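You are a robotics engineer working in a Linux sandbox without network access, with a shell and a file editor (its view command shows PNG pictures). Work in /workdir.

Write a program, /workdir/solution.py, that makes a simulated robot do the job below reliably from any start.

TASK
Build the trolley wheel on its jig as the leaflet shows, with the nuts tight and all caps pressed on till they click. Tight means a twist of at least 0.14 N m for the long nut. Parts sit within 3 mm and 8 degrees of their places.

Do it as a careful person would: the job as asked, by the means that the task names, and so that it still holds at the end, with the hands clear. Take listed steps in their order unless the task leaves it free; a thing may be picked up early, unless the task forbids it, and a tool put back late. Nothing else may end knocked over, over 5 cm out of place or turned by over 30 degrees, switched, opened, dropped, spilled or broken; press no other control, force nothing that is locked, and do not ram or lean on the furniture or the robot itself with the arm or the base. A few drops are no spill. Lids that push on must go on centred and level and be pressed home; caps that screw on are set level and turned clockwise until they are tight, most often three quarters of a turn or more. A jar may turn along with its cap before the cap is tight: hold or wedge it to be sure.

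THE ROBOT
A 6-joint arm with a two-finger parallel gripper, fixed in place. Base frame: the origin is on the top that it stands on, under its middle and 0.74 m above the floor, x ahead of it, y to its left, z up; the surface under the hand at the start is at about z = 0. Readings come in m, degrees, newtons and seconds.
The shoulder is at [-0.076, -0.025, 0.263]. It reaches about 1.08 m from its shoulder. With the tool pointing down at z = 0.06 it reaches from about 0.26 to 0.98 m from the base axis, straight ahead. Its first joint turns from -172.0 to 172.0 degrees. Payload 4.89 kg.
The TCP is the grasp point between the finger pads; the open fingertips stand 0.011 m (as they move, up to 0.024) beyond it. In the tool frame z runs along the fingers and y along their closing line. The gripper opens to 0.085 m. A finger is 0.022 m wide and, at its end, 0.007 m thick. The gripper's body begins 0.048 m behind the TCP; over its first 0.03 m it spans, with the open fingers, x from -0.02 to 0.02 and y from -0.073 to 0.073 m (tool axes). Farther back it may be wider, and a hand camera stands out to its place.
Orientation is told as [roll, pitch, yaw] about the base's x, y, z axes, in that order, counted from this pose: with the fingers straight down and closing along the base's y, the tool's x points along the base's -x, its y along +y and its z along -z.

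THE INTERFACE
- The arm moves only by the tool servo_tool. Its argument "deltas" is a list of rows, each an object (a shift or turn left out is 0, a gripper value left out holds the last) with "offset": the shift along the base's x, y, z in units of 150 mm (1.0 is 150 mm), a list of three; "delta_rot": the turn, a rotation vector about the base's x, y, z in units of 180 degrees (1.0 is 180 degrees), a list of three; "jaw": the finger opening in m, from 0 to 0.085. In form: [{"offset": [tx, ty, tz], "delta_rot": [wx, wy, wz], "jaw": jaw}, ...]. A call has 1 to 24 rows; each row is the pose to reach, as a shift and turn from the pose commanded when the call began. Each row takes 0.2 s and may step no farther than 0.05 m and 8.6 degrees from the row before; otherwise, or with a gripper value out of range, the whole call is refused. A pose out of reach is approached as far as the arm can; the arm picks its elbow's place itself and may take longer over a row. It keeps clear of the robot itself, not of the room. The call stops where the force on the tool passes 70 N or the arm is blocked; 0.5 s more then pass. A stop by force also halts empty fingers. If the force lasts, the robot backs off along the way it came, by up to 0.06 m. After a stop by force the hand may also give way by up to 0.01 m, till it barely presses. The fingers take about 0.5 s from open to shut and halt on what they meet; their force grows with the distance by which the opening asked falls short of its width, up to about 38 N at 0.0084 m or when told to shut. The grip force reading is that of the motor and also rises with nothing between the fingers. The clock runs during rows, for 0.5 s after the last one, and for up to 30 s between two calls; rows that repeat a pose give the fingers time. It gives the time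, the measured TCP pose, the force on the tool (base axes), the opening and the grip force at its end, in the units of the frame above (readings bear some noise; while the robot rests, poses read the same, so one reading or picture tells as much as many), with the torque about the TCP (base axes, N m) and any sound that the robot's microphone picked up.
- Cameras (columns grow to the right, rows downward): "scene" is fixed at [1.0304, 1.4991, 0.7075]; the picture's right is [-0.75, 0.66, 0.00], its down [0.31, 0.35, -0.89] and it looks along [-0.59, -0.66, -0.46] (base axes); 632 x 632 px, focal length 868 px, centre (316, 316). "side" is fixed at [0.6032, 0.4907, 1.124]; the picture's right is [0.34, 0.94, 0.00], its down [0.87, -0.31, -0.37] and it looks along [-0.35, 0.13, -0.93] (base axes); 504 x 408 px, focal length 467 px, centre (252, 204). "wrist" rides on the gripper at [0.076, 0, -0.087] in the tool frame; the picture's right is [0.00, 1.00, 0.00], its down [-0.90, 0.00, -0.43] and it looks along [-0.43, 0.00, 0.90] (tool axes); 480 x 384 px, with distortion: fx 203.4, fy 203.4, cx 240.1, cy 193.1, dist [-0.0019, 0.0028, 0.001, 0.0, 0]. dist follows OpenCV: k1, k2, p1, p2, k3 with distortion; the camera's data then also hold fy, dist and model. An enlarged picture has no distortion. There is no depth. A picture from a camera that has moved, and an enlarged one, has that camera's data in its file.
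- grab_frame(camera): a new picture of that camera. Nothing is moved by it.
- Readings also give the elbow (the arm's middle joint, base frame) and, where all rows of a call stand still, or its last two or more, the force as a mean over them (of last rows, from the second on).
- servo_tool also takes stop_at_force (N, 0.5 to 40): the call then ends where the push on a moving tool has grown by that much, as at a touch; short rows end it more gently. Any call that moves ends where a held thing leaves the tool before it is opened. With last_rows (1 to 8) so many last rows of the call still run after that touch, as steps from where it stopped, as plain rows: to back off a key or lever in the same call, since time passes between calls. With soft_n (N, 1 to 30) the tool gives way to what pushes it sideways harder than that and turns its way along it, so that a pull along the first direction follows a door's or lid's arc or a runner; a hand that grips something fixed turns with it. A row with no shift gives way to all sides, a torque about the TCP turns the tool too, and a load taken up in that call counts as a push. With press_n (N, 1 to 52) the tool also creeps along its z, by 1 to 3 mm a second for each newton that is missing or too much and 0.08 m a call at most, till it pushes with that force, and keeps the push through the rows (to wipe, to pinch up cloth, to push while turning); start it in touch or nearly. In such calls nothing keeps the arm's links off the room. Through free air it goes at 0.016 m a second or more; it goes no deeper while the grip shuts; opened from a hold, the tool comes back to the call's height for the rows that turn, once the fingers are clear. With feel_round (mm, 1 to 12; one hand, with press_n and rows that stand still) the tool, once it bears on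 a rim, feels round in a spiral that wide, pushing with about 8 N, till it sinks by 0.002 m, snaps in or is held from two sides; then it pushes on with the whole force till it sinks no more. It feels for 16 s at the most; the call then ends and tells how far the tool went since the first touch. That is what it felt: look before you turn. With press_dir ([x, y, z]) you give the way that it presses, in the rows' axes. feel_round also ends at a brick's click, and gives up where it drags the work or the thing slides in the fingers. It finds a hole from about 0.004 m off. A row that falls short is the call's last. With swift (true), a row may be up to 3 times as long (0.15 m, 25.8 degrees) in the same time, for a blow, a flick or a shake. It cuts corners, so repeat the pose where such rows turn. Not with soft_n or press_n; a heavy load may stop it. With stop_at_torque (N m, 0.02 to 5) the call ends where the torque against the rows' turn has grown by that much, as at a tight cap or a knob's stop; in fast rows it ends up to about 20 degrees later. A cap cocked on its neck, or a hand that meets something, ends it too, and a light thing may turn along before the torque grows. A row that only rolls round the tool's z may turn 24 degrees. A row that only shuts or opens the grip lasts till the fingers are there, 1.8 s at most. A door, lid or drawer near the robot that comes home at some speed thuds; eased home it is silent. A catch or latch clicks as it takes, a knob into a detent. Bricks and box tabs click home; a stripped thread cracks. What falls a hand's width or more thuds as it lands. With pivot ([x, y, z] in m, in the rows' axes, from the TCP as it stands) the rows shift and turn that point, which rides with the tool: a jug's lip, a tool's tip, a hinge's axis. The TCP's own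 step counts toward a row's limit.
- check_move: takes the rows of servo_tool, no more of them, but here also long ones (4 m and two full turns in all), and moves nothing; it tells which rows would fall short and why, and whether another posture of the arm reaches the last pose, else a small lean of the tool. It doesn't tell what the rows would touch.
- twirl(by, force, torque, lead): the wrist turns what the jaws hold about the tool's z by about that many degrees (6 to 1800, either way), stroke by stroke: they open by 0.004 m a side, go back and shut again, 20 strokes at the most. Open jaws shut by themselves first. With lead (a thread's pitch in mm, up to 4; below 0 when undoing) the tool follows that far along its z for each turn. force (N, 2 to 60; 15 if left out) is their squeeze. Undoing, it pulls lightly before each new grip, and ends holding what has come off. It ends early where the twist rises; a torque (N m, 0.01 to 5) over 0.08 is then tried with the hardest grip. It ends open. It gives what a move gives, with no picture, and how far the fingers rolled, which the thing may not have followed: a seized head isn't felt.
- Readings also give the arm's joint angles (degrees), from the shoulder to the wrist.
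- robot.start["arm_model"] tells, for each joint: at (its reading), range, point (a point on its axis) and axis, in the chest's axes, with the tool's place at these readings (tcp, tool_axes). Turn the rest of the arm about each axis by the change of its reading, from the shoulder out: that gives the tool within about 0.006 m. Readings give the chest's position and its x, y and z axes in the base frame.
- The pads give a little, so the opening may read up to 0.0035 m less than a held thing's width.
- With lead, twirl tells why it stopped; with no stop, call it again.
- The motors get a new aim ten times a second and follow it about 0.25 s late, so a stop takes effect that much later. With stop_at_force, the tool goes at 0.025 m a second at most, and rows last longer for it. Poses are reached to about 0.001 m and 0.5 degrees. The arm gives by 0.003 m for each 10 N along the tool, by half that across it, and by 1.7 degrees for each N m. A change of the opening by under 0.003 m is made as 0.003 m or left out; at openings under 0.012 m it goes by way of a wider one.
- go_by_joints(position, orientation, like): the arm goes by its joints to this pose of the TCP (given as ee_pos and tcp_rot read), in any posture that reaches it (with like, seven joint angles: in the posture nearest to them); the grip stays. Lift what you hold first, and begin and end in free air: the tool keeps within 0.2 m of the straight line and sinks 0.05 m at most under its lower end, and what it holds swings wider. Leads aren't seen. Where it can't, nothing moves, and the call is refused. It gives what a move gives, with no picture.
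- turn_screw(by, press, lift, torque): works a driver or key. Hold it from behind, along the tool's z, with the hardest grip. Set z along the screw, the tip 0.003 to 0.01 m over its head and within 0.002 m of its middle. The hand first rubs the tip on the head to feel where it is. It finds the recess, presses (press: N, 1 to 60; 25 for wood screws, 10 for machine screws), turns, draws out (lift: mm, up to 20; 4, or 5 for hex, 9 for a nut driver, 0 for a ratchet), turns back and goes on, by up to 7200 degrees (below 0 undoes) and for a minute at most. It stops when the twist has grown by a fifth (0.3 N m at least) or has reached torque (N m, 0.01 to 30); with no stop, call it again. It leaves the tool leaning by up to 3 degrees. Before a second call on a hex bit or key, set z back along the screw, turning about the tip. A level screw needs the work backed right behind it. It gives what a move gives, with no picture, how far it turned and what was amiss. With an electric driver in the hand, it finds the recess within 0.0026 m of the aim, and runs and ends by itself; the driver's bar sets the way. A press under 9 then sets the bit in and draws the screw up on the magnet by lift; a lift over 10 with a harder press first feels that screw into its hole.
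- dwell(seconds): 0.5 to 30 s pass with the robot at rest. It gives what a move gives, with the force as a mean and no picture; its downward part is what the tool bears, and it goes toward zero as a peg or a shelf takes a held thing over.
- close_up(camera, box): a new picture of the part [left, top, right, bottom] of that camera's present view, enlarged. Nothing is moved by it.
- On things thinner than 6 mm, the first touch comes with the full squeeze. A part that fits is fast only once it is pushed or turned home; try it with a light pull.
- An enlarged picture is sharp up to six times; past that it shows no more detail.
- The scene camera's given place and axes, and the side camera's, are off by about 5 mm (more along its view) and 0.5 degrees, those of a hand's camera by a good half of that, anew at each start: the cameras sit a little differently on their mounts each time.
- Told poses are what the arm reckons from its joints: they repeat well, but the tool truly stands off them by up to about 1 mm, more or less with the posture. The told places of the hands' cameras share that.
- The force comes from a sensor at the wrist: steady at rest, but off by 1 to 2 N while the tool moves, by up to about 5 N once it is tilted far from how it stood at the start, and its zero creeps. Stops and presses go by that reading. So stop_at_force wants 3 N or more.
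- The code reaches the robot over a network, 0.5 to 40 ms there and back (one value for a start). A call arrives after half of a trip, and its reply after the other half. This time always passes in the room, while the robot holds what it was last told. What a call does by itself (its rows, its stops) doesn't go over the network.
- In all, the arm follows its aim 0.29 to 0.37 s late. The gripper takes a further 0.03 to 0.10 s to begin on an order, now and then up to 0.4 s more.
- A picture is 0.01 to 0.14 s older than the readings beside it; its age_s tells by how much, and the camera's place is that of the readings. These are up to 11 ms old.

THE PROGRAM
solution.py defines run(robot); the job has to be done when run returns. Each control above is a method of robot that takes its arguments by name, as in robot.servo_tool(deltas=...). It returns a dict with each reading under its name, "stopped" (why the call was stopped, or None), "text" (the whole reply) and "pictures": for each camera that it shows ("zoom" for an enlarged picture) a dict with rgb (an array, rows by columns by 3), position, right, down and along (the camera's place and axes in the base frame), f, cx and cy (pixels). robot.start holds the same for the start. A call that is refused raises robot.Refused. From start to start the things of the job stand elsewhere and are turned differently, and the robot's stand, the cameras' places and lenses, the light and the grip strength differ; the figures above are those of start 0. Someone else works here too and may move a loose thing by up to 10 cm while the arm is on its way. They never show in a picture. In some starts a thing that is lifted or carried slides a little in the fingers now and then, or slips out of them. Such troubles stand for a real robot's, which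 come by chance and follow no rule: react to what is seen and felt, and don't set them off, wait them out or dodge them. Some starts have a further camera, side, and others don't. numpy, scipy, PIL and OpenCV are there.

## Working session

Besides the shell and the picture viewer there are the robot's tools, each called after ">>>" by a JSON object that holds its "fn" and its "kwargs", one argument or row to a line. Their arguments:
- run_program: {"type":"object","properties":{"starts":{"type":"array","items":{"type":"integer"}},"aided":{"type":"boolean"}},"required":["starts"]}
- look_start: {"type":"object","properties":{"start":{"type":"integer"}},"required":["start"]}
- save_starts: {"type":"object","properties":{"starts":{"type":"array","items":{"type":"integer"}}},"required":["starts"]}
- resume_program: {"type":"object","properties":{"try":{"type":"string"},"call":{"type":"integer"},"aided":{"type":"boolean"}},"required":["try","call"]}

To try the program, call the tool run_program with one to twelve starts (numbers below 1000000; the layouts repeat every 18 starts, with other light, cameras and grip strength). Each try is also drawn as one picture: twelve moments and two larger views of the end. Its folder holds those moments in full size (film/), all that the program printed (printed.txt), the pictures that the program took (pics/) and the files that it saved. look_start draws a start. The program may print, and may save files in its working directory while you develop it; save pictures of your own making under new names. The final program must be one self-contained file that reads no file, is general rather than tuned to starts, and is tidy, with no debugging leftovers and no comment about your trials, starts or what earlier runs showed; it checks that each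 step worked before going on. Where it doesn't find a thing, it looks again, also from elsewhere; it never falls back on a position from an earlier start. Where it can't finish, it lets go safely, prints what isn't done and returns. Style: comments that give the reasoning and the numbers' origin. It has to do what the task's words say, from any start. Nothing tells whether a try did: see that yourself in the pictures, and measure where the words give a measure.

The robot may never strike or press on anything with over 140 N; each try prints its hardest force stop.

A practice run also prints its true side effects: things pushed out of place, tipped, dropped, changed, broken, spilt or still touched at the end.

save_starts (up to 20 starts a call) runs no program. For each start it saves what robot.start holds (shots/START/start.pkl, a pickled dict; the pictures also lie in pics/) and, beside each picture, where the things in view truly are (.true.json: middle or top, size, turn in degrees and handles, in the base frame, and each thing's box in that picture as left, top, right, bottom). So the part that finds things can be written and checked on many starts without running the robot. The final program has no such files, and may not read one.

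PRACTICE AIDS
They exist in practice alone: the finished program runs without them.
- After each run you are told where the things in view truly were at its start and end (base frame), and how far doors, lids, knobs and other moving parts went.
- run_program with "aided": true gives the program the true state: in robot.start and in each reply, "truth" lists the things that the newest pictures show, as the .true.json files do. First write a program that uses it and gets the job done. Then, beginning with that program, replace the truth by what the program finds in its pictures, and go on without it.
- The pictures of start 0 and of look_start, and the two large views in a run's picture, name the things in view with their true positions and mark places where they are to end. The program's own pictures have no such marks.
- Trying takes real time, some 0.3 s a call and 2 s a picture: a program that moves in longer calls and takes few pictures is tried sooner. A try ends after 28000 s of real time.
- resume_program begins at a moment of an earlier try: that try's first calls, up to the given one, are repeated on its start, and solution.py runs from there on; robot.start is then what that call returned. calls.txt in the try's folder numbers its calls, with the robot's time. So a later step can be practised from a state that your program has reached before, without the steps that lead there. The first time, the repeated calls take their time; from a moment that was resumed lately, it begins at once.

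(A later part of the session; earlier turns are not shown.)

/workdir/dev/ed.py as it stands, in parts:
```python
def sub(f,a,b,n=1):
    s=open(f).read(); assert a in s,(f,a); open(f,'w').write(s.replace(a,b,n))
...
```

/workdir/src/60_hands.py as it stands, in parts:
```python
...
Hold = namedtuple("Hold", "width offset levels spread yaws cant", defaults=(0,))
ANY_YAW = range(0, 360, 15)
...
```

```bash
cd /workdir && cat src/60_hands.py
```

```text
# ---------------------------------------------------------------- taking and setting down

# How an upright part is held, in mm: the width between the pads, how far off its axis that is, the
# fingertips' heights over its foot, how much wider the fingers come down, the yaws that suit, and
# by how many degrees the fingers point inward.
Hold = namedtuple("Hold", "width offset levels spread yaws cant", defaults=(0,))
ANY_YAW = range(0, 360, 15)
HOLDS = {
    HUB: Hold(40, 0, (22,), 16, range(45, 360, 90)),  # by the boss, between the studs
    BEARING: Hold(28, 0, (3,), 12, ANY_YAW),
    SPACER: Hold(19, 0, (8,), 12, ANY_YAW),
    DOME: Hold(49.8, 42.1, (10,), 10, ANY_YAW),  # from the middle hole to the wall
    TYRE: Hold(42.5, 88.8, (17,), 24, ANY_YAW),  # by its wall, so that it stays round
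    # From the middle hole to the flange, 18 mm higher: closing along that slope, it needs little friction.
    DISH: Hold(60.5, 47.3, (2, 3, 4, 5, 6), 8, ANY_YAW, -17),
    WASHER: Hold(22, 0, (-1.5, 0.4), 10, ANY_YAW),  # on a post, or lying flat
    NUT: Hold(17, 0, (15,), 12, range(0, 360, 60)),
    STUD_CAP: Hold(17, 0, (4.5,), 12, ANY_YAW),
    HUB_CAP: Hold(47.4, 0, (8, 14), 12, ANY_YAW),
}
WALL_PINCH = Hold(12.5, 65, (10,), 10, ANY_YAW, 25)  # bears only half of the dish: it would swing
STANDING_LEAN = 30  # a lying part is taken at this lean and is upright at -60; more and the camera hits the bench


def tips_at(point, yaw, lean, opening):
    return tool_pose(point, yaw, lean) @ shift(z=-fingertip_reach(opening))


def withdrawn(tool, height):
    """The hand drawn up in the plane of its pads, which is how they get onto and off a part."""
    up = Z - tool[:3, 1] * tool[2, 1]
    return shift(*up * height / up[2]) @ tool


def grasps(thing, leans=(0,), hold=None):
    """The ways to take a thing as it is. Leaning, off-middle and narrow ones are for tight places."""
    shape, hold, options = thing.shape, hold or HOLDS[thing.shape], []
    spreads = {hold.spread * MM: 0, hold.spread * MM / 2: 3}
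    if thing.lying:
        axis = thing.pose[:3, 2]
        for yaw, lean, along, depth, spread in product((0, 90, 180, 270), leans, (0, -4, 4), (5, 3), spreads):
            width = shape.height if yaw % 180 else 2 * shape.radius
            if abs(axis[2]) < 0.2 or not yaw % 180:
                point = thing.middle + axis * along * MM * (not yaw % 180) - Z * (depth * MM - abs(lean) * MM / 10)
                options.append(Option(3 * (yaw % 180 > 0) + abs(lean) / 8 + abs(along) / 2 + 5 - depth + spreads[spread],
                                      tips_at(point, bearing_of(axis) + yaw, lean, width), width + spread, width, thing))
        return options
    width = hold.width * MM
    for yaw, side, level, spread, lean in product(hold.yaws, {hold.offset, -hold.offset}, hold.levels, spreads,
                                                  (0,) if shape is WASHER else leans):
        # A leaning pad's lower corner has to keep off the ground, so that corner takes the part.
        slide = np.sign(lean) * max(11 - (level - 1) / np.sin(abs(lean) * DEG), 0) if lean else 0
        tool = (thing.pose @ spin(yaw) @ shift(0, side * MM, level * MM) @ turn(-X * np.sign(side) * hold.cant * DEG)
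                @ tips_at(np.zeros(3), 0, lean, width) @ shift(x=-slide * MM))
        options.append(Option(2 * hold.levels.index(level) + (180 - tilt_of(tool)) / 6 + spreads[spread], tool, width + spread, width, thing))
    return options


def standing_grasps(thing):
    """The ways to take a lying part so that a quarter turn of the hand stands it on its foot."""
    shape, options = thing.shape, []
    for flips, spread in product((0,) if shape in (STUD_CAP, HUB_CAP) else (0, 1), (12, 6)):
        part = Thing(shape, thing.pose @ shift(z=flips * shape.height) @ turn(X * np.pi * flips))
        # The leaning pads' corners stand 5.5 mm below and 9.5 mm beyond the middle of the tips.
        point = apply(part.pose, [0, 0, max(shape.height / 2, 10.7 * MM)]) - Z * min(shape.radius - 7.6 * MM, 5 * MM)
        point[2] = max(point[2], thing.middle[2] - ROLLING.get(shape, shape.radius) + 6.5 * MM)
        width = 2 * shape.radius
        options.append(Option(3 * (spread < 12), tips_at(point, bearing_of(-part.pose[:3, 2]), STANDING_LEAN, width),
                              width + spread * MM, width, part))
    return options


def aligning(start, end):
    """The least turn that takes one direction to another."""
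    normal = np.cross(start, end)
    return turn(normal * np.arctan2(np.linalg.norm(normal), start @ end) / (np.linalg.norm(normal) + 1e-12))


class Hands:
    def __init__(self, bench):
        self.bench, self.arm = bench, bench.arm
        self.width = 0.0  # the opening at which the fingers last shut on a part

    def grasp(self, thing, option):
        """Shut the fingers on a loose thing as the option says."""
        arm, bench, shape = self.arm, self.bench, thing.shape
        lowest = apply(option.tool, hand_points(option.opening, option.width))[:, 2].min()
        above = max(thing.skin[:, 2].max(), 0.025) + 0.012 - lowest
        bench.travel(withdrawn(option.tool, above), option.opening)
        view, others = arm.look(thing.middle, shape.size + 0.008), bench.screens(thing.middle, thing)
        pose, match = best_fit(view, shape, [option.part.pose], 0.005, LEVEL_WAYS, others)
        trace("glance", [view], shape, pose, match, others)
        if match < 0.45:
            raise Trouble(f"the {shape.name} has moved")
        tool = pose @ inverse(option.part.pose) @ option.tool
        arm.go([withdrawn(tool, above)], exact=True)
        short = arm.feel(tool)
        if shape in (DISH, WASHER) and -MM < lowest - thing.skin[:, 2].min() < 1.5 * MM and short < 0.002:
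            # These are gripped right at the ground, so the tips have to bear on it as they shut.
            arm.feel(raised(tool, -0.006))
            arm.move([raised(arm.pose, -0.0025)] * 2)
        note("   down", np.round(step_between(tool, arm.pose)[:3] * 1e3, 1), "cost", option.cost)
        if short > 0.002:
            raise Trouble(f"the fingers met something beside the {shape.name}")
        # The pads give by up to 3.5 mm, and a nut may roll from its corners onto its flats.
        if not -0.0065 < arm.squeeze(option.width) - option.width < 0.0035:
            raise Trouble(f"the fingers shut to {arm.opening:.4f} m, not on the {shape.name}")
        bench.loose.remove(thing)
        arm.held = Thing(shape, inverse(arm.pose) @ pose)
        self.width = arm.opening

    def pick(self, thing, option):
        self.grasp(thing, option)
        self.lift()
        self.check_hold()

    def lift(self):
        """Lift the held part, first drawing it out from under the robot's plate or the wheel."""
        arm, bench, held = self.arm, self.bench, self.arm.held
        points, middle = apply(arm.pose, held.skin), apply(arm.pose, held.middle)
        height, way = 0.028, np.zeros(2)
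        for roof in bench.fixed[:2] + bench.built:
            over = roof.skin[roof.skin[:, 2] > points[:, 2].max()]
            over = over[cKDTree(points[:, :2]).query(over[:, :2], distance_upper_bound=0.006)[0] < 0.006]
            if len(over) and roof.middle[2] > middle[2]:
                height = min(height, max(over[:, 2].min() - points[:, 2].max() - 0.005, 0.002))
                away = (middle - np.clip(middle, roof.skin.min(0), roof.skin.max(0)) if roof.shape is STAND
                        else middle - roof.middle)[:2]
                away /= np.linalg.norm(away)
                way = max(way, away * ((over[:, :2] @ away).max() - (points[:, :2] @ away).min() + 0.022), key=np.linalg.norm)
        arm.go([raised(arm.aim, height), shift(*way, height) @ arm.aim, shift(*way, 0.028) @ arm.aim], stride=0.012)

    def check_hold(self):
        """See how the part sits in the fingers: it may have slid, dipped, or swung about the closing line."""
        arm, shape = self.arm, self.arm.held.shape
        if arm.opening < self.width - 0.005:
            raise Trouble(f"the {shape.name} slipped out of the fingers")
        expected = arm.pose @ arm.held.pose
        across, closing, along = arm.pose[:3, :3].T
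        pivot = arm.tips - along * 0.005
        view = arm.look(apply(expected, shape.middle), shape.size + 0.008)
        rolls, fits = range(-30, 30, 10) if shape is NUT else (0,), []
        freedom = ways([across * 0.003, closing * 0.002, along * 0.002], np.eye(3) * 0.05)
        for axis, swings, span in ((closing, (0,), 0.002), (across, range(-12, 13, 2), 0.002), (closing, range(-90, 91, 6), 0.006)):
            guesses = [shift(*pivot) @ turn(axis * swing * DEG) @ shift(*-pivot) @ expected @ spin(roll)
                       for swing in swings for roll in rolls]
            fits.append(best_fit(view, shape, guesses, span, freedom, slides=(across, closing)))
            if fits[-1][1] > 0.7:
                break
        pose, match = max(fits, key=lambda fit: fit[1])
        trace("held", [view], shape, pose, match, guess=expected)
        note("   held d", np.round(arm.pose[:3, :3].T @ (apply(pose, shape.middle) - apply(expected, shape.middle)) * 1e3, 1),
             "rot", np.round(arm.pose[:3, :3].T @ step_between(expected, pose)[3:] / DEG, 1), "w %.1f" % (arm.opening * 1e3))
        if match < 0.4:
            raise Trouble(f"the {shape.name} can't be made out in the fingers")
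        arm.held.pose = inverse(arm.pose) @ pose

    def let_go(self, gap):
        self.arm.held = None
        self.arm.grip(self.arm.opening + gap)
        self.arm.go([withdrawn(self.arm.aim, 0.035)], stride=0.012)

    def leaning_cost(self, tool):
        """A hand that leans far is best kept toward the bench's open front."""
        back = -tool[:3, 2]
        return 4 * (back[2] < 0.7) * (1 - back @ spin(self.bench.front)[:3, 0])

    def put_down(self, upright):
        """Set the held part on a bare spot, on its foot or on its side."""
        arm, bench, held = self.arm, self.bench, self.arm.held
        spot = bench.bare_spot(Thing(held.shape, arm.pose @ held.pose))

        def resting(tool):
            axis = (tool @ held.pose)[:3, 2]
            level = aligning(axis, Z if upright else axis * [1, 1, 0])
            # What lies far askew needn't be quite level; it settles as the fingers open.
            tool = (level if upright else turn(np.clip(rotvec_of(level), -0.3, 0.3))) @ tool
            lowest = min(apply(tool, held.skin)[:, 2].min() - 0.3 * MM,
                         apply(tool, hand_points(self.width, self.width))[:, 2].min() - 0.5 * MM)
            return shift(*(spot - apply(tool, held.middle))[:2], -lowest) @ tool

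        options = []
        for yaw in ANY_YAW:
            tool = resting(spin(yaw) @ arm.aim)
            part = Thing(held.shape, tool @ held.pose)
            # A lying part is turned so that the leaning hand will have room, even with the tyre on.
            stuck = part.lying and not any(bench.ranked(standing_grasps(part), also=[bench.tyre_room], least=0.005))
            options.append(Option(self.leaning_cost(tool) + 10 * stuck, tool, self.width + 0.008, self.width))
        option = bench.choose(options)
        if option is None:
            raise Trouble(f"there is no place to set the {held.shape.name} down")
        bench.travel(raised(option.tool, 0.03))
        try:
            self.check_hold()
        except Trouble:
            if arm.opening < self.width - 0.005:
                raise
        tool = resting(arm.aim)
        arm.go([raised(tool, 0.03)])
        arm.feel(raised(tool, -0.001))
        thing = Thing(held.shape, arm.pose @ held.pose)
        self.let_go(0.008)
        bench.loose.append(thing)
        return thing

    def free(self):
        """After a trouble: set down what is still held, else just open, and come up."""
        arm = self.arm
        if arm.held and arm.opening > self.width - 0.005:
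            arm.go([raised(arm.aim, 0.03)], stride=0.012)
            self.put_down(tilt_of(arm.pose @ arm.held.pose) < 45)
        else:
            self.let_go(0.005)

    def uncover(self, thing):
        """Move away what rests on a thing."""
        tree = cKDTree(thing.skin)
        for other in list(self.bench.loose):
            if (other is not thing and other.middle[2] > thing.middle[2] + 0.005 and other.shape.small
                    and tree.query(other.skin[::5], distance_upper_bound=0.003)[0].min() < 0.003):
                self.bench.pin_down(other)
                self.set_aside(other)

    def set_aside(self, thing, neighbours=2):
        """Move a small part to a bare spot; if it is hemmed in, its nearest neighbour goes first."""
        self.uncover(thing)
        option = self.bench.choose(grasps(thing, (0, -30, 25, -50)), thing)
        if option:
            self.pick(thing, option)
            return self.put_down(not thing.lying)
        self.move_neighbour(thing, neighbours)
        self.bench.pin_down(thing)
        return self.set_aside(thing, neighbours - 1)

    def move_neighbour(self, thing, neighbours=2):
        others = [other for other in self.bench.near(thing.middle, thing.shape.size + 0.03, thing)
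                  if other in self.bench.loose and other.shape.small]
        if not others or not neighbours:
            raise Trouble(f"the fingers can't get at the {thing.shape.name}")
        nearest = min(others, key=lambda other: np.linalg.norm(other.middle - thing.middle))
        self.bench.pin_down(nearest)
        self.set_aside(nearest, neighbours - 1)

    def prop_up(self, dish):
        """Lying flat, the dish offers a finger in its hole only 3 mm. So one side is lifted and
        drawn onto the rack's edge, while the other slides on the bench."""
        arm, bench = self.arm, self.bench
        end, inward, lane = bench.lane(dish)
        for other in list(bench.loose):
            if other.shape.small and other in bench.loose and any(
                    apart(shift(*other.middle), place.pose) < DISH.radius + other.shape.size + 0.004 for place in lane):
                bench.pin_down(other)
                self.set_aside(other)
        option = bench.choose([option for option in grasps(dish, hold=WALL_PINCH)
                               if (option.tool[:3, 3] - dish.middle) @ inward > 0.072], dish)
        if option is None:
            raise Trouble(f"the fingers can't get at the {DISH.name}")
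        self.grasp(dish, option)
        centre = (arm.pose @ arm.held.pose)[:3, 3]
        heel = centre - inward * 0.064
        tipped = shift(*heel) @ turn(np.cross(inward, Z) * 9 * DEG) @ shift(*-heel) @ arm.aim
        arm.go([tipped, shift(*(end - centre)[:2]) @ tipped], stride=0.01)
        dish.pose = arm.pose @ arm.held.pose
        self.let_go(0.012)
        bench.loose.append(dish)

    def fetch(self, shape):
        """Take a part so that it can be set on the wheel."""
        bench = self.bench
        parts = [thing for thing in bench.loose if thing.shape is shape]
        if not parts:
            raise Trouble(f"no {shape.name} is to be seen")
        thing = min(parts, key=lambda part: apart(part.pose, bench.jig))
        for _ in range(6):
            bench.pin_down(thing)
            self.uncover(thing)
            # Far out, only a leaning hand can still lift.
            far = np.linalg.norm(thing.middle[:2] - self.arm.axis) > 0.95
            options = (grasps(thing, (25 * far,)) if not thing.lying
                       else standing_grasps(thing) if abs(tilt_of(thing.pose) - 90) < 8 else [])
            # Stretched out or folded up, the arm can hardly lift.
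            option = bench.choose([option._replace(cost=option.cost + 100 * np.linalg.norm(
                bench.at_ease(option.tool[:3, 3]) - option.tool[:3, 3])) for option in options], thing)
            if option:
                self.pick(thing, option)
                if shape is NUT or not thing.lying:
                    return
                thing = self.put_down(upright=True)
            elif shape.small:
                thing = self.set_aside(thing)
            elif shape is DISH and tilt_of(thing.pose) < 4:
                self.prop_up(thing)
            else:
                self.move_neighbour(thing)
        raise Trouble(f"the {shape.name} couldn't be taken")
```

```bash
cd /workdir && cat src/70_job.py; cat dev/hooks.py dev/full.py dev/lib.py dev/mk.sh dev/res.sh dev/ed.py
```

```text
# ---------------------------------------------------------------- the leaflet's steps

# Heights of a part's foot over the bench, in mm: clear above what it goes on, surely threaded on,
# where it is let go, and where it is once its own step is done. The stack is hub 45.5, boss top
# 85.8, pin top 93 and stud tops 106.6. The last number is how far the fingers open to let go.
Levels = namedtuple("Levels", "above engaged release seat gap")
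LEVELS = {
    HUB: Levels(101, 49, 45.5, 45.5, 14),
    BEARING: Levels(101, 90.2, 88, 77.8, 10),  # a push fit from 89 down
    SPACER: Levels(101, 89, 86, 75.3, 10),
    DOME: Levels(113, 87, 81.5, 48, 5),  # the finger in its hole has to stay above the boss
    TYRE: Levels(116, 62, 51, 41, 16),
    DISH: Levels(116, 103, 96, 66, 7),  # and here above the pin
    WASHER: Levels(115, 95, 83, 69.8, 5),
    NUT: Levels(114, 102, 95, 72.9, 8),
    STUD_CAP: Levels(114, 102.5, 98.5, 97.4, 8),
    HUB_CAP: Levels(101, 83, 78.5, 77.8, 6),
}
BOSS_TOP, PIN_TOP = 85.8 * MM, 93 * MM
MIDDLE = np.zeros(2)
STEPS = ([(shape, MIDDLE) for shape in (HUB, BEARING, SPACER, BEARING, DOME, TYRE, DISH)]
         + [(shape, stud * MM) for shape in (WASHER, NUT, STUD_CAP) for stud in STUDS[[0, 2, 1, 3]]] + [(HUB_CAP, MIDDLE)])
TIGHT = 0.24  # N m: well over the 0.14 asked for, and half of what makes the fingers slip


class Job:
    def __init__(self, arm):
        self.arm, self.bench = arm, Bench(arm)
        self.hands = Hands(self.bench)
        self.done = 0  # how many of the steps
        self.wheel = self.bench.jig  # on the jig's axis at the bench's level, turned as the hub is

    def seat(self, step, level):
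        return self.wheel @ shift(*step[1], level * MM)

    def sight_wheel(self):
        """Measure how the hub is turned; it has 5 degrees of play. Gives how far off the jig's axis
        it shows, which is the error of the camera from this pose."""
        arm, built = self.arm, self.bench.built
        if not built:
            return np.zeros(3)
        hub, others = built[0], built[1:] + ([Thing(arm.held.shape, arm.pose @ arm.held.pose)] if arm.held else [])
        # Only the studs tell the turn. Caps hide them, but by then nothing turns the wheel any more.
        capped = any(other.shape in (STUD_CAP, HUB_CAP) for other in others)
        guesses = [hub.pose] if capped else [raised(self.bench.jig, hub.pose[2, 3]) @ spin(yaw) for yaw in range(-6, 7, 2)]
        view = arm.look(self.wheel[:3, 3] + Z * 0.095, 0.055)
        pose, match = best_fit(view, HUB, guesses, 0.002, LEVEL_WAYS[:2 if capped else 3], others)
        trace("wheel", [view], HUB, pose, match, others)
        if match < 0.5:
            return np.zeros(3)
        change = self.wheel @ spin(wrap(yaw_of(pose) - yaw_of(hub.pose), 90)) @ inverse(self.wheel)
        self.wheel = change @ self.wheel
        for thing in built:
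            thing.pose = change @ thing.pose
        return pose[:3, 3] - hub.pose[:3, 3]

    def make_room(self, step):
        """Move aside the small parts that the fingers couldn't get at once this part is on."""
        bench, shape = self.bench, step[0]
        mounted = [Thing(shape, self.seat(step, LEVELS[shape].seat))]
        for thing in sorted(bench.loose, key=lambda thing: -thing.middle[2]):
            if thing in bench.loose and thing.shape.small and apart(thing.pose, bench.jig) < 0.2:
                options = [option for option in grasps(thing) if option.cost < 3]
                out = apart(shift(*thing.middle), bench.jig) - shape.radius
                if out < thing.shape.size + 0.006 or (
                        out < 0.065 and next(bench.ranked(options, thing, mounted, 0.005), None) is None):
                    bench.pin_down(thing)
                    self.hands.set_aside(thing)

    def insert(self, step):
        """Thread the held part on and let it go. If it catches, measure again and try just beside."""
        arm, hands, (shape, _) = self.arm, self.hands, step
        levels = LEVELS[shape]

        def tool_for(goal, tool):
            part = tool @ arm.held.pose
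            level = aligning(part[:3, 2], Z)
            if shape.symmetry == 90:
                level = spin(wrap(yaw_of(goal) - yaw_of(level @ part), 90)) @ level
            return shift(*goal[:3, 3]) @ level @ shift(*-part[:3, 3]) @ tool

        # Where the fingers lack room, it is let go a little higher.
        tools = {(extra, yaw): tool_for(self.seat(step, levels.release + extra), spin(yaw) @ arm.aim)
                 for extra in np.arange(0, min(levels.engaged - levels.release, 9), 2)
                 for yaw in range(0, 360, 90 if shape.symmetry == 90 else 10)}
        option = self.bench.choose([Option(hands.leaning_cost(tool) + 3 * extra, tool, hands.width + 0.002, hands.width)
                                    for (extra, _), tool in tools.items()])
        if option is None:
            raise Trouble(f"there is no way to set the {shape.name} on")
        release = (option.tool @ arm.held.pose)[2, 3] / MM
        rise = (levels.above - release) * MM
        self.bench.travel(raised(option.tool, rise))
        for offset in ((0, 0), (0, 0), *circle_of(1.2 * MM, 4), *circle_of(2.2 * MM, 8)):
            hands.check_hold()
            # A large part or a leaning hand hides too much of the hub.
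            error = self.sight_wheel() if shape.small and tilt_of(arm.aim) > 160 else np.zeros(3)
            tool = tool_for(shift(*error[:2] + offset) @ self.seat(step, release), arm.aim)
            arm.go([raised(tool, rise)], exact=True)
            short = arm.feel(tool, stride=0.003)
            note("   insert", shape.name, "short %.1f" % (short * 1e3), "err", np.round(error * 1e3, 1), np.round(step_between(tool, arm.pose)[:3] * 1e3, 1), arm.force)
            if shape is BEARING and release + short / MM < levels.engaged + 6:
                # The second one drives the spacer ahead of it until it is on the pin itself.
                lowest = arm.tips[2] - short + MM
                short = arm.push(lowest, 50) - lowest + MM
                arm.aim = arm.pose
                note("   pushed", short, arm.force)
            if release + short / MM < levels.engaged:
                return hands.let_go(levels.gap * MM)
            arm.go([raised(tool, rise)], stride=0.012)
        raise Trouble(f"the {shape.name} wouldn't go on")

    def seen_on(self, step):
        """The part's pose if it is on its place or on the way down to it, else None."""
        shape, bench = step[0], self.bench
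        low, high = LEVELS[shape].seat, max(LEVELS[shape].release, LEVELS[shape].seat + 4)
        views = bench.views_of(Thing(shape, self.seat(step, (low + high) / 2)), slack=(high - low) * MM / 4 + 0.004)
        others = [thing for thing in bench.built if thing.shape is not shape or apart(thing.pose, self.seat(step, 0)) > 0.01]
        guesses = [self.seat(step, level) @ spin(yaw) for level in np.arange(low, high + 2, 3)
                   for yaw in (range(0, 60, 10) if shape is NUT else (0, -4, 4) if shape is HUB else (0,))]
        first, match = best_fit(views[0], shape, guesses, 0.002, ways(np.eye(3) * 0.003, np.eye(3) * 0.05), others)
        pose, again = triangulate(views, shape, first, others)
        top = apply(pose, shape.skin[shape.skin[:, 2] > shape.height - 0.003])[None, ::5]
        colour = max(view.sample(bench.tinged(view, LOOKS[shape][0]), top).mean() for view in views)
        trace("on", views, shape, pose, (match + again) / 2, others)
        note("   on: colour %.2f depth %.1f off %.1f" % (colour, (first[2, 3] - pose[2, 3]) * 1e3, apart(pose, guesses[0]) * 1e3))
        there = (match + again > 1.05 and colour > 0.15 and apart(pose, guesses[0]) < 0.004 + 0.03 * shape.size
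                 and low - 5 < pose[2, 3] / MM < high + 6)
        return pose if there else None

    def press(self, point, opening, lowest, most):
        """Push down on this point with the fingertips. Gives the level that they get to."""
        arm = self.arm
        tools = [tips_at(point + Z * 0.002, yaw, 0, opening) for yaw in ANY_YAW]
        option = self.bench.choose([Option(0, raised(tool, 0.012), opening, opening) for tool in tools])
        if option is None:
            raise Trouble("there is no way to press")
        self.bench.travel(option.tool, opening, exact=True)
        arm.feel(raised(option.tool, -0.02))
        touch = arm.tips[2]
        level = arm.push(lowest, most)
        note("   press touch %.1f level %.1f" % (touch * 1e3, level * 1e3), arm.heard)
        arm.go([raised(option.tool, 0.01)], stride=0.02)
        return level

    def push_in(self, step, pose):
        """Each part drives the ones under it on. Shut fingers push it down to the pin's top. There
        a bearing can't tip any more, and fingers that straddle the pin take it on to the boss."""
        shape, last = step[0], self.bench.built[-1].shape is SPACER
        top = pose[2, 3] + shape.height
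        for opening, end in ((0, PIN_TOP), (0.0195, BOSS_TOP))[:1 + (shape is BEARING)]:
            if top > end + 0.003 or opening:
                top = self.press(np.r_[self.wheel[:2, 3], max(top, PIN_TOP)], opening, end + (-0.002 if last and opening else 0.001), 64)
            if top > end + (0.0015 if opening else 0.003):
                raise Trouble(f"the {shape.name} didn't go all the way in")

    def click(self, step, pose):
        shape = step[0]
        home = LEVELS[shape].seat * MM + shape.height
        level = self.press(apply(pose, Z * shape.height), 0, home - 0.003, 55)
        if level < home - 0.003 or ("snap" not in self.arm.heard and level > home + 0.0005):
            raise Trouble(f"the {shape.name} didn't click")

    def settle(self, step, pose):
        """A part that should have slid down by itself and hasn't is helped at its high side."""
        shape = step[0]
        for _ in range(4):
            rim = apply(pose, np.c_[circle_of({HUB: 17, TYRE: 88, WASHER: 9}.get(shape, 58) * MM, 24), np.zeros(24)])
            high = rim[np.argmax(rim[:, 2])]
            if high[2] < (LEVELS[shape].seat + 3) * MM:
                return
            thick = {HUB: 40, DISH: 3}.get(shape, shape.height / MM) * MM
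            self.press(high + Z * thick, 0, LEVELS[shape].seat * MM + thick, 20)
            pose = self.seen_on(step)
            if pose is None:
                break
        raise Trouble(f"the {shape.name} doesn't sit right")

    def surround(self, pose):
        """Bring the open fingers down beside a nut's flats, the tips above the boss and the flange."""
        arm, point = self.arm, np.r_[apply(pose, NUT.middle)[:2], max(pose[2, 3] + 0.016, 0.088)]
        yaw = arm.arm_bearing(point) + wrap(yaw_of(pose) - arm.arm_bearing(point), 60)
        tool = tips_at(point, yaw, 0, 0.017)
        self.bench.travel(raised(tool, 0.03), 0.027, exact=True)
        if arm.feel(tool) > 0.002:
            raise Trouble("the fingers didn't get round the nut")

    def tighten(self, step, pose, snug=False):
        """Run a nut down, centring anew every two turns, until it holds the twist."""
        arm = self.arm
        for _ in range(10):
            self.surround(pose)
            if snug and pose[2, 3] < (LEVELS[NUT].seat + 2) * MM and self.holds_twist():
                return self.hands.let_go(0.009)
            snug = bool(arm.call("twirl", by=720, force=15, torque=0.2, lead=1.25)["stopped"])
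            arm.aim = arm.pose
            arm.go([raised(arm.aim, 0.03)], 0.028, stride=0.012)
            self.sight_wheel()
            pose = self.seen_on(step)
            if pose is None:
                break
        raise Trouble("a nut didn't get tight")

    def holds_twist(self):
        """Grip hard and turn clockwise in small steps; whether the twist comes up within 45 degrees."""
        arm, twists = self.arm, []
        zero = arm.twist
        if not 0.012 < arm.squeeze(0.017) < 0.021:
            raise Trouble("the fingers didn't find the nut")
        while len(twists) < 22 and max(twists, default=0) < TIGHT:
            arm.move([arm.aim @ spin(2)] * 2)
            twists.append(arm.twist - zero)
        note("   twist", np.round(twists, 2), "w %.1f" % (arm.opening * 1e3))
        return max(twists) >= TIGHT

    def mount(self, index):
        """One step of the leaflet. After a trouble, see first what is on the wheel and on the bench."""
        step, bench, (shape, _) = STEPS[index], self.bench, STEPS[index]
        finish = {BEARING: self.push_in, SPACER: self.push_in, NUT: self.tighten, STUD_CAP: self.click,
                  HUB_CAP: self.click}.get(shape, self.settle)
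        for attempt in range(8):
            try:
                pose = None
                if attempt:
                    self.hands.free()
                    pose = self.seen_on(step)
                if pose is None:
                    if attempt or not index:
                        bench.survey([later for later, _ in STEPS[index:]], shape if attempt else None)
                    if shape in (HUB, DOME, TYRE):
                        self.make_room(step)
                    self.hands.fetch(shape)
                    self.insert(step)
                    pose = self.seen_on(step)
                if pose is None:
                    raise Trouble(f"the {shape.name} isn't on the wheel")
                finish(step, pose)
                break
            except Trouble as trouble:
                print(f"Trying again: {trouble}.")
        else:
            raise Trouble(f"the {shape.name} couldn't be mounted")
        if shape in (BEARING, SPACER):  # what it drove on is out of sight in the hub
            del bench.built[1:]
        bench.built.append(Thing(shape, self.seat(step, LEVELS[shape].seat)))
        self.sight_wheel()

    def check_nuts(self):
        """Tightening one nut may ease the others, and it turns the wheel to the end of its play:
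        try them once more, then turn the wheel back by one of them."""
        arm, steps = self.arm, [step for step in STEPS if step[0] is NUT]
        unchecked = steps[:3]
        for _ in range(12):
            try:
                step = (unchecked or steps)[0]
                pose = self.seen_on(step)
                self.sight_wheel()
                off = wrap(yaw_of(self.bench.jig) - yaw_of(self.wheel), 90)
                note("   wheel off", off)
                if pose is None:
                    raise Trouble("a nut isn't to be seen on its stud")
                if unchecked:
                    self.tighten(step, pose, snug=True)
                    unchecked.pop(0)
                elif abs(off) < 1.5:
                    return
                else:
                    self.surround(pose)
                    arm.squeeze(0.017)
                    # The arm gives by about a degree's worth before the wheel follows.
                    arm.move([self.wheel @ spin(off + np.sign(off)) @ inverse(self.wheel) @ arm.aim] * 3)
                    self.hands.let_go(0.009)
            except Trouble as trouble:
                print(f"Trying again: {trouble}.")
                self.hands.free()
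        print("A nut may be loose, or the wheel a little turned on its jig.")

    def build(self):
        while self.done < len(STEPS):
            if STEPS[self.done][0] is STUD_CAP and STEPS[self.done - 1][0] is NUT:
                self.check_nuts()
            self.mount(self.done)
            self.done += 1


def run(robot):
    arm, job = Arm(robot), None
    try:
        job = Job(arm)
        job.build()
    except Trouble as trouble:
        left = ", ".join(shape.name for shape, _ in STEPS[job.done if job else 0:])
        print(f"Stopped: {trouble}. Not mounted: {left}.")
        with suppress(Trouble):
            if job:
                job.hands.free()
    with suppress(Trouble):
        arm.go([raised(arm.aim, max(0.25 - arm.aim[2, 3], 0))])


# ================= DEV HOOKS (not in the final file)
import pickle, os, time
_LOG=[]; _N=[0]; _CAM={}
def _pack(v): return dict(rgb=v.rgb,f=v.f,cx=v.centre[0]+.5,cy=v.centre[1]+.5,position=v.told[:3,3],right=v.told[:3,0],down=v.told[:3,1],along=v.told[:3,2])
def _save(im,tag):
    cv2.putText(im,f'{_N[0]} {tag}',(4,14),0,0.5,(0,0,0),3); cv2.putText(im,f'{_N[0]} {tag}',(4,14),0,0.5,(255,255,255),1)
    cv2.imwrite(f'v{_N[0]:03d}.jpg',im[...,::-1]); _N[0]+=1
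def show(view,shape=None,pose=None,tag='',others=()):
    im=view.rgb.copy()
    if pose is not None:
        _,px,_=view.visible_edges(shape,pose,others)
        for u,v in px: cv2.circle(im,(int(round(u*16)),int(round(v*16))),8,(0,255,0),-1,cv2.LINE_AA,4)
    _save(im,tag)
def fmt(p): return 'None' if p is None else f'{np.round(p[:3,3]*1e3,1).tolist()} yaw {yaw_of(p):.1f} tilt {tilt_of(p):.1f}'
def keep(v,tag,**k): _LOG.append(dict(tag=tag,pic=_pack(v),tool=v.tool,w=v.opening,**k)); return v
def side(robot,P,half,cam='scene',tag=''):
    p=robot.grab_frame(camera=cam)['pictures'][cam] if cam not in _CAM else _CAM[cam]
    _CAM[cam]=p
    c=np.array([p['right'],p['down'],p['along']])@(np.array(P)-p['position']); u,v=p['cx']+p['f']*c[0]/c[2],p['cy']+p['f']*c[1]/c[2]; h=max(p['f']*half/c[2],20)
    H,W=p['rgb'].shape[:2]; u=np.clip(u,h,W-h); v=np.clip(v,h,H-h)
    im=robot.close_up(camera=cam,box=[float(u-h),float(v-h),float(u+h),float(v+h)])['pictures']['zoom']['rgb']
    _save(cv2.resize(im,(int(384*im.shape[1]/im.shape[0]),384),interpolation=cv2.INTER_AREA),tag)
TRACE=[1]
_LAST={}
def note(*a):
    with open('trace.txt','a') as f: f.write(' '.join(map(str,a))+'\n')
def trace(tag,views,shape,pose,match,others=(),fits=None,guess=None):
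    if tag!='scan':
        with open('log.pkl','ab') as f: pickle.dump(dict(n=_N[0],tag=tag,shape=shape.name,pose=pose,match=match,guess=guess,others=[(s.name,p) for s,p in others],views=[dict(_pack(v),rgb=cv2.imencode('.png',v.rgb)[1],tool=v.tool,w=v.opening,pose=v.pose) for v in views]),f)
    extra=''; _LAST.update(match=match,n=_N[0])
    if fits:
        best={}
        for p,m,s in fits:
            if p is not None:
                k=s.name[:6]+('-L' if tilt_of(p)>45 else ''); best[k]=max(best.get(k,0),m)
        extra=' '.join(f'{k}:{m:.2f}' for k,m in best.items())
    note(f'  [{_N[0]}] {tag} {shape.name} {fmt(pose)} m={match:.2f} {extra} t={time.process_time():.0f}')
    if TRACE[0]:
        for v in views: show(v,shape,pose,f'{tag} {shape.name} {match:.2f}',others)
_run=run; _mount=Job.mount; _call=Arm.call; _CALLS=[0]; _T=[0]; _JOB=[None]
class _Counting:
    def __init__(s,r): s._r=r
    def __getattr__(s,n):
        v=getattr(s._r,n)
        if n in('start','Refused') or not callable(v): return v
        def f(**k):
            _CALLS[0]+=1; r=v(**k)
            if n=='check_move' and 'would fall short' in r:
                with open('moves.txt','a') as o: o.write(f'[{_N[0]}] check {r["text"][:300]}\n')
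            return r
        return f
def _c(self,control,**k):
    r=_call(self,control,**k); _T[0]=r['clock']
    with open('moves.txt','a') as f: f.write(f"[{_N[0]}] {r['clock']:.1f} #{_CALLS[0]} {control[:5]} n={len(k.get('deltas',()))} {[x for x in k if x!='deltas']} jaw={k.get('deltas',[{}])[0].get('jaw')} p={np.round(np.array(r['ee_pos'])*1e3,1).tolist()} r={r['tcp_rot']} F={r['wrist_force']} M={r['moment']} w={r['grip_width']} {(r.get('stopped') or '')[:60]}\n")
    if r.get('stopped') and 'stop_at_force' not in k: note('   !!',control,r['stopped'][:150])
    if r.get('heard'): note('   heard',r['heard'])
    return r
Arm.call=_c
_SH={s.name:s for s in (JIG,RACK,STAND,LEAFLET,*HOLDS)}
def _dump(job,name):
    b=job.bench; pk=lambda L:[(t.shape.name,t.pose) for t in L]
    pickle.dump(dict(mount=job.arm.mount,jig=b.jig,frame=b.frame,front=b.front,wood=b.wood,fixed=pk(b.fixed),built=pk(b.built),loose=pk(b.loose),wheel=job.wheel,axis=job.arm.axis),open(name,'wb'))
def restore(robot,d):
    if 'arm_model' not in robot.start: robot.start['arm_model']={'point':[list(d['axis']-robot.start['chest position'][:2])]}
    arm=Arm(_Counting(robot)); arm.mount=d['mount']; b=Bench.__new__(Bench); b.arm=arm
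    for k in('jig','frame','front','wood'): setattr(b,k,d[k])
    for k in('fixed','built','loose'): setattr(b,k,[Thing(_SH[n],p) for n,p in d[k]])
    job=Job.__new__(Job); job.arm,job.bench,job.hands,job.wheel=arm,b,Hands(b),d['wheel']; _JOB[0]=job
    return job
def _m(self,i):
    _JOB[0]=self; _dump(self,f'state{i}.pkl')
    note(f'=== step {i} {STEPS[i][0].name} clock {_T[0]:.0f} call {_CALLS[0]}'); _mount(self,i)
Job.mount=_m
_print=print
def print(*a): note('####',*a); _print(f'[{_N[0]} t{_T[0]:.0f}]',*a)
def guarded(f,*a):
    import traceback
    try: f(*a); print('finished')
    except Exception: note(traceback.format_exc()); print(traceback.format_exc()[-260:])
    if _JOB[0]: _dump(_JOB[0],'state_end.pkl')
def run(robot): guarded(_run,_Counting(robot))
import glob,pickle,sys
_src=''.join(open(f).read() for f in sorted(glob.glob('/workdir/src/*.py')))
exec(compile(_src,'src','exec'))
from mont import mont
def overlay(view,shape,pose,others=(),scale=1,im=None,col=(0,255,0)):
    if im is None: im=cv2.resize(view.rgb,None,fx=scale,fy=scale,interpolation=cv2.INTER_CUBIC)
    if pose is None: return im
    _,px,_=view.visible_edges(shape,pose,others)
    for u,v in (px+.5)*scale-.5: cv2.circle(im,(int(round(u*16)),int(round(v*16))),10,col,-1,cv2.LINE_AA,4)
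    return im
np.set_printoptions(suppress=True,linewidth=200,precision=3)
SH={s.name:s for s in (JIG,RACK,STAND,LEAFLET,*HOLDS)}
def load(run):
    out={}
    with open(f'/workdir/runs/{run}/log.pkl','rb') as f:
        while True:
            try: e=pickle.load(f)
            except EOFError: break
            vs=[]
            for d in e['views']:
                v=View(dict(d,rgb=cv2.imdecode(d['rgb'],1)),d['tool'],d['w'],np.zeros(6)); v.pose=d['pose']; v.eye=v.pose[:3,3]; vs.append(v)
            e['views']=vs; e['shape']=SH[e['shape']]; e['others']=[(SH[n],p) for n,p in e['others']]; out[e['n']]=e
    return out
def fmt(p): return f'{np.round(p[:3,3]*1e3,1).tolist()} yaw {yaw_of(p):.1f} tilt {tilt_of(p):.1f}'
def trace(*a,**k): pass
def note(*a,**k): pass
class FakeArm(Arm):
    def __init__(s,axis): s.axis=axis; s.aim=s.pose=tool_pose([0.2,0.5,0.2],60); s.held=None; s.opening=0.085
    def reaches(s,c): return True
def bench_of(run,n):
    d=pickle.load(open(f'/workdir/runs/{run}/state{n}.pkl','rb'))
    b=Bench.__new__(Bench); b.arm=FakeArm(d['axis'])
    for k in('jig','frame','front','wood'): setattr(b,k,d[k])
    for k in('fixed','built','loose'): setattr(b,k,[Thing(SH[n],p) for n,p in d[k]])
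    return b
#!/bin/bash
cd /workdir; cat src/*.py dev/hooks.py dev/$1.py > solution.py; python3 -m py_compile solution.py
#!/bin/bash
# dev/res.sh <run> <state name> <script>: a solution.py that goes on from a saved state
cd /workdir; cat src/*.py dev/hooks.py dev/full.py > solution.py
python3 - "$1" "$2" >> solution.py <<'P'
import sys,base64
print("import base64\nSTATE=pickle.loads(base64.b64decode(%r))"%base64.b64encode(open(f'/workdir/runs/{sys.argv[1]}/state{sys.argv[2]}.pkl','rb').read()))
print("FIRST=%s"%(sys.argv[2] if sys.argv[2].isdigit() else 0))
P
cat dev/$3.py >> solution.py; echo 'def run(robot): guarded(test,restore(robot,STATE))' >> solution.py; python3 -m py_compile solution.py
grep "=== step $2 " runs/$1/trace.txt; tail -1 runs/$1/calls.txt
def sub(f,a,b,n=1):
    s=open(f).read(); assert a in s,(f,a); open(f,'w').write(s.replace(a,b,n))
def cut(f,a,z,b):
    """replace from a up to (not including) z"""
    s=open(f).read(); i=s.index(a); j=s.index(z,i) if z else len(s); open(f,'w').write(s[:i]+b+s[j:])
P='/workdir/src/'
T,S,V,A,G,B,H,J=(P+x+'.py' for x in ('10_head','20_shapes','30_view','40_arm','45_jig','50_bench','60_hands','70_job'))
```

```bash
cd /workdir/dev && python3 - <<'E'
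from ed import *
sub(H,"DISH: Hold(60.5, 47.3, (2, 3, 4, 5, 6), 8, ANY_YAW, -17),","DISH: Hold(60.5, 47.3, (5.3, 6.3, 7.3), 8, ANY_YAW, -17),")
E
cd .. && dev/mk.sh full
```

```text
(no output)
```

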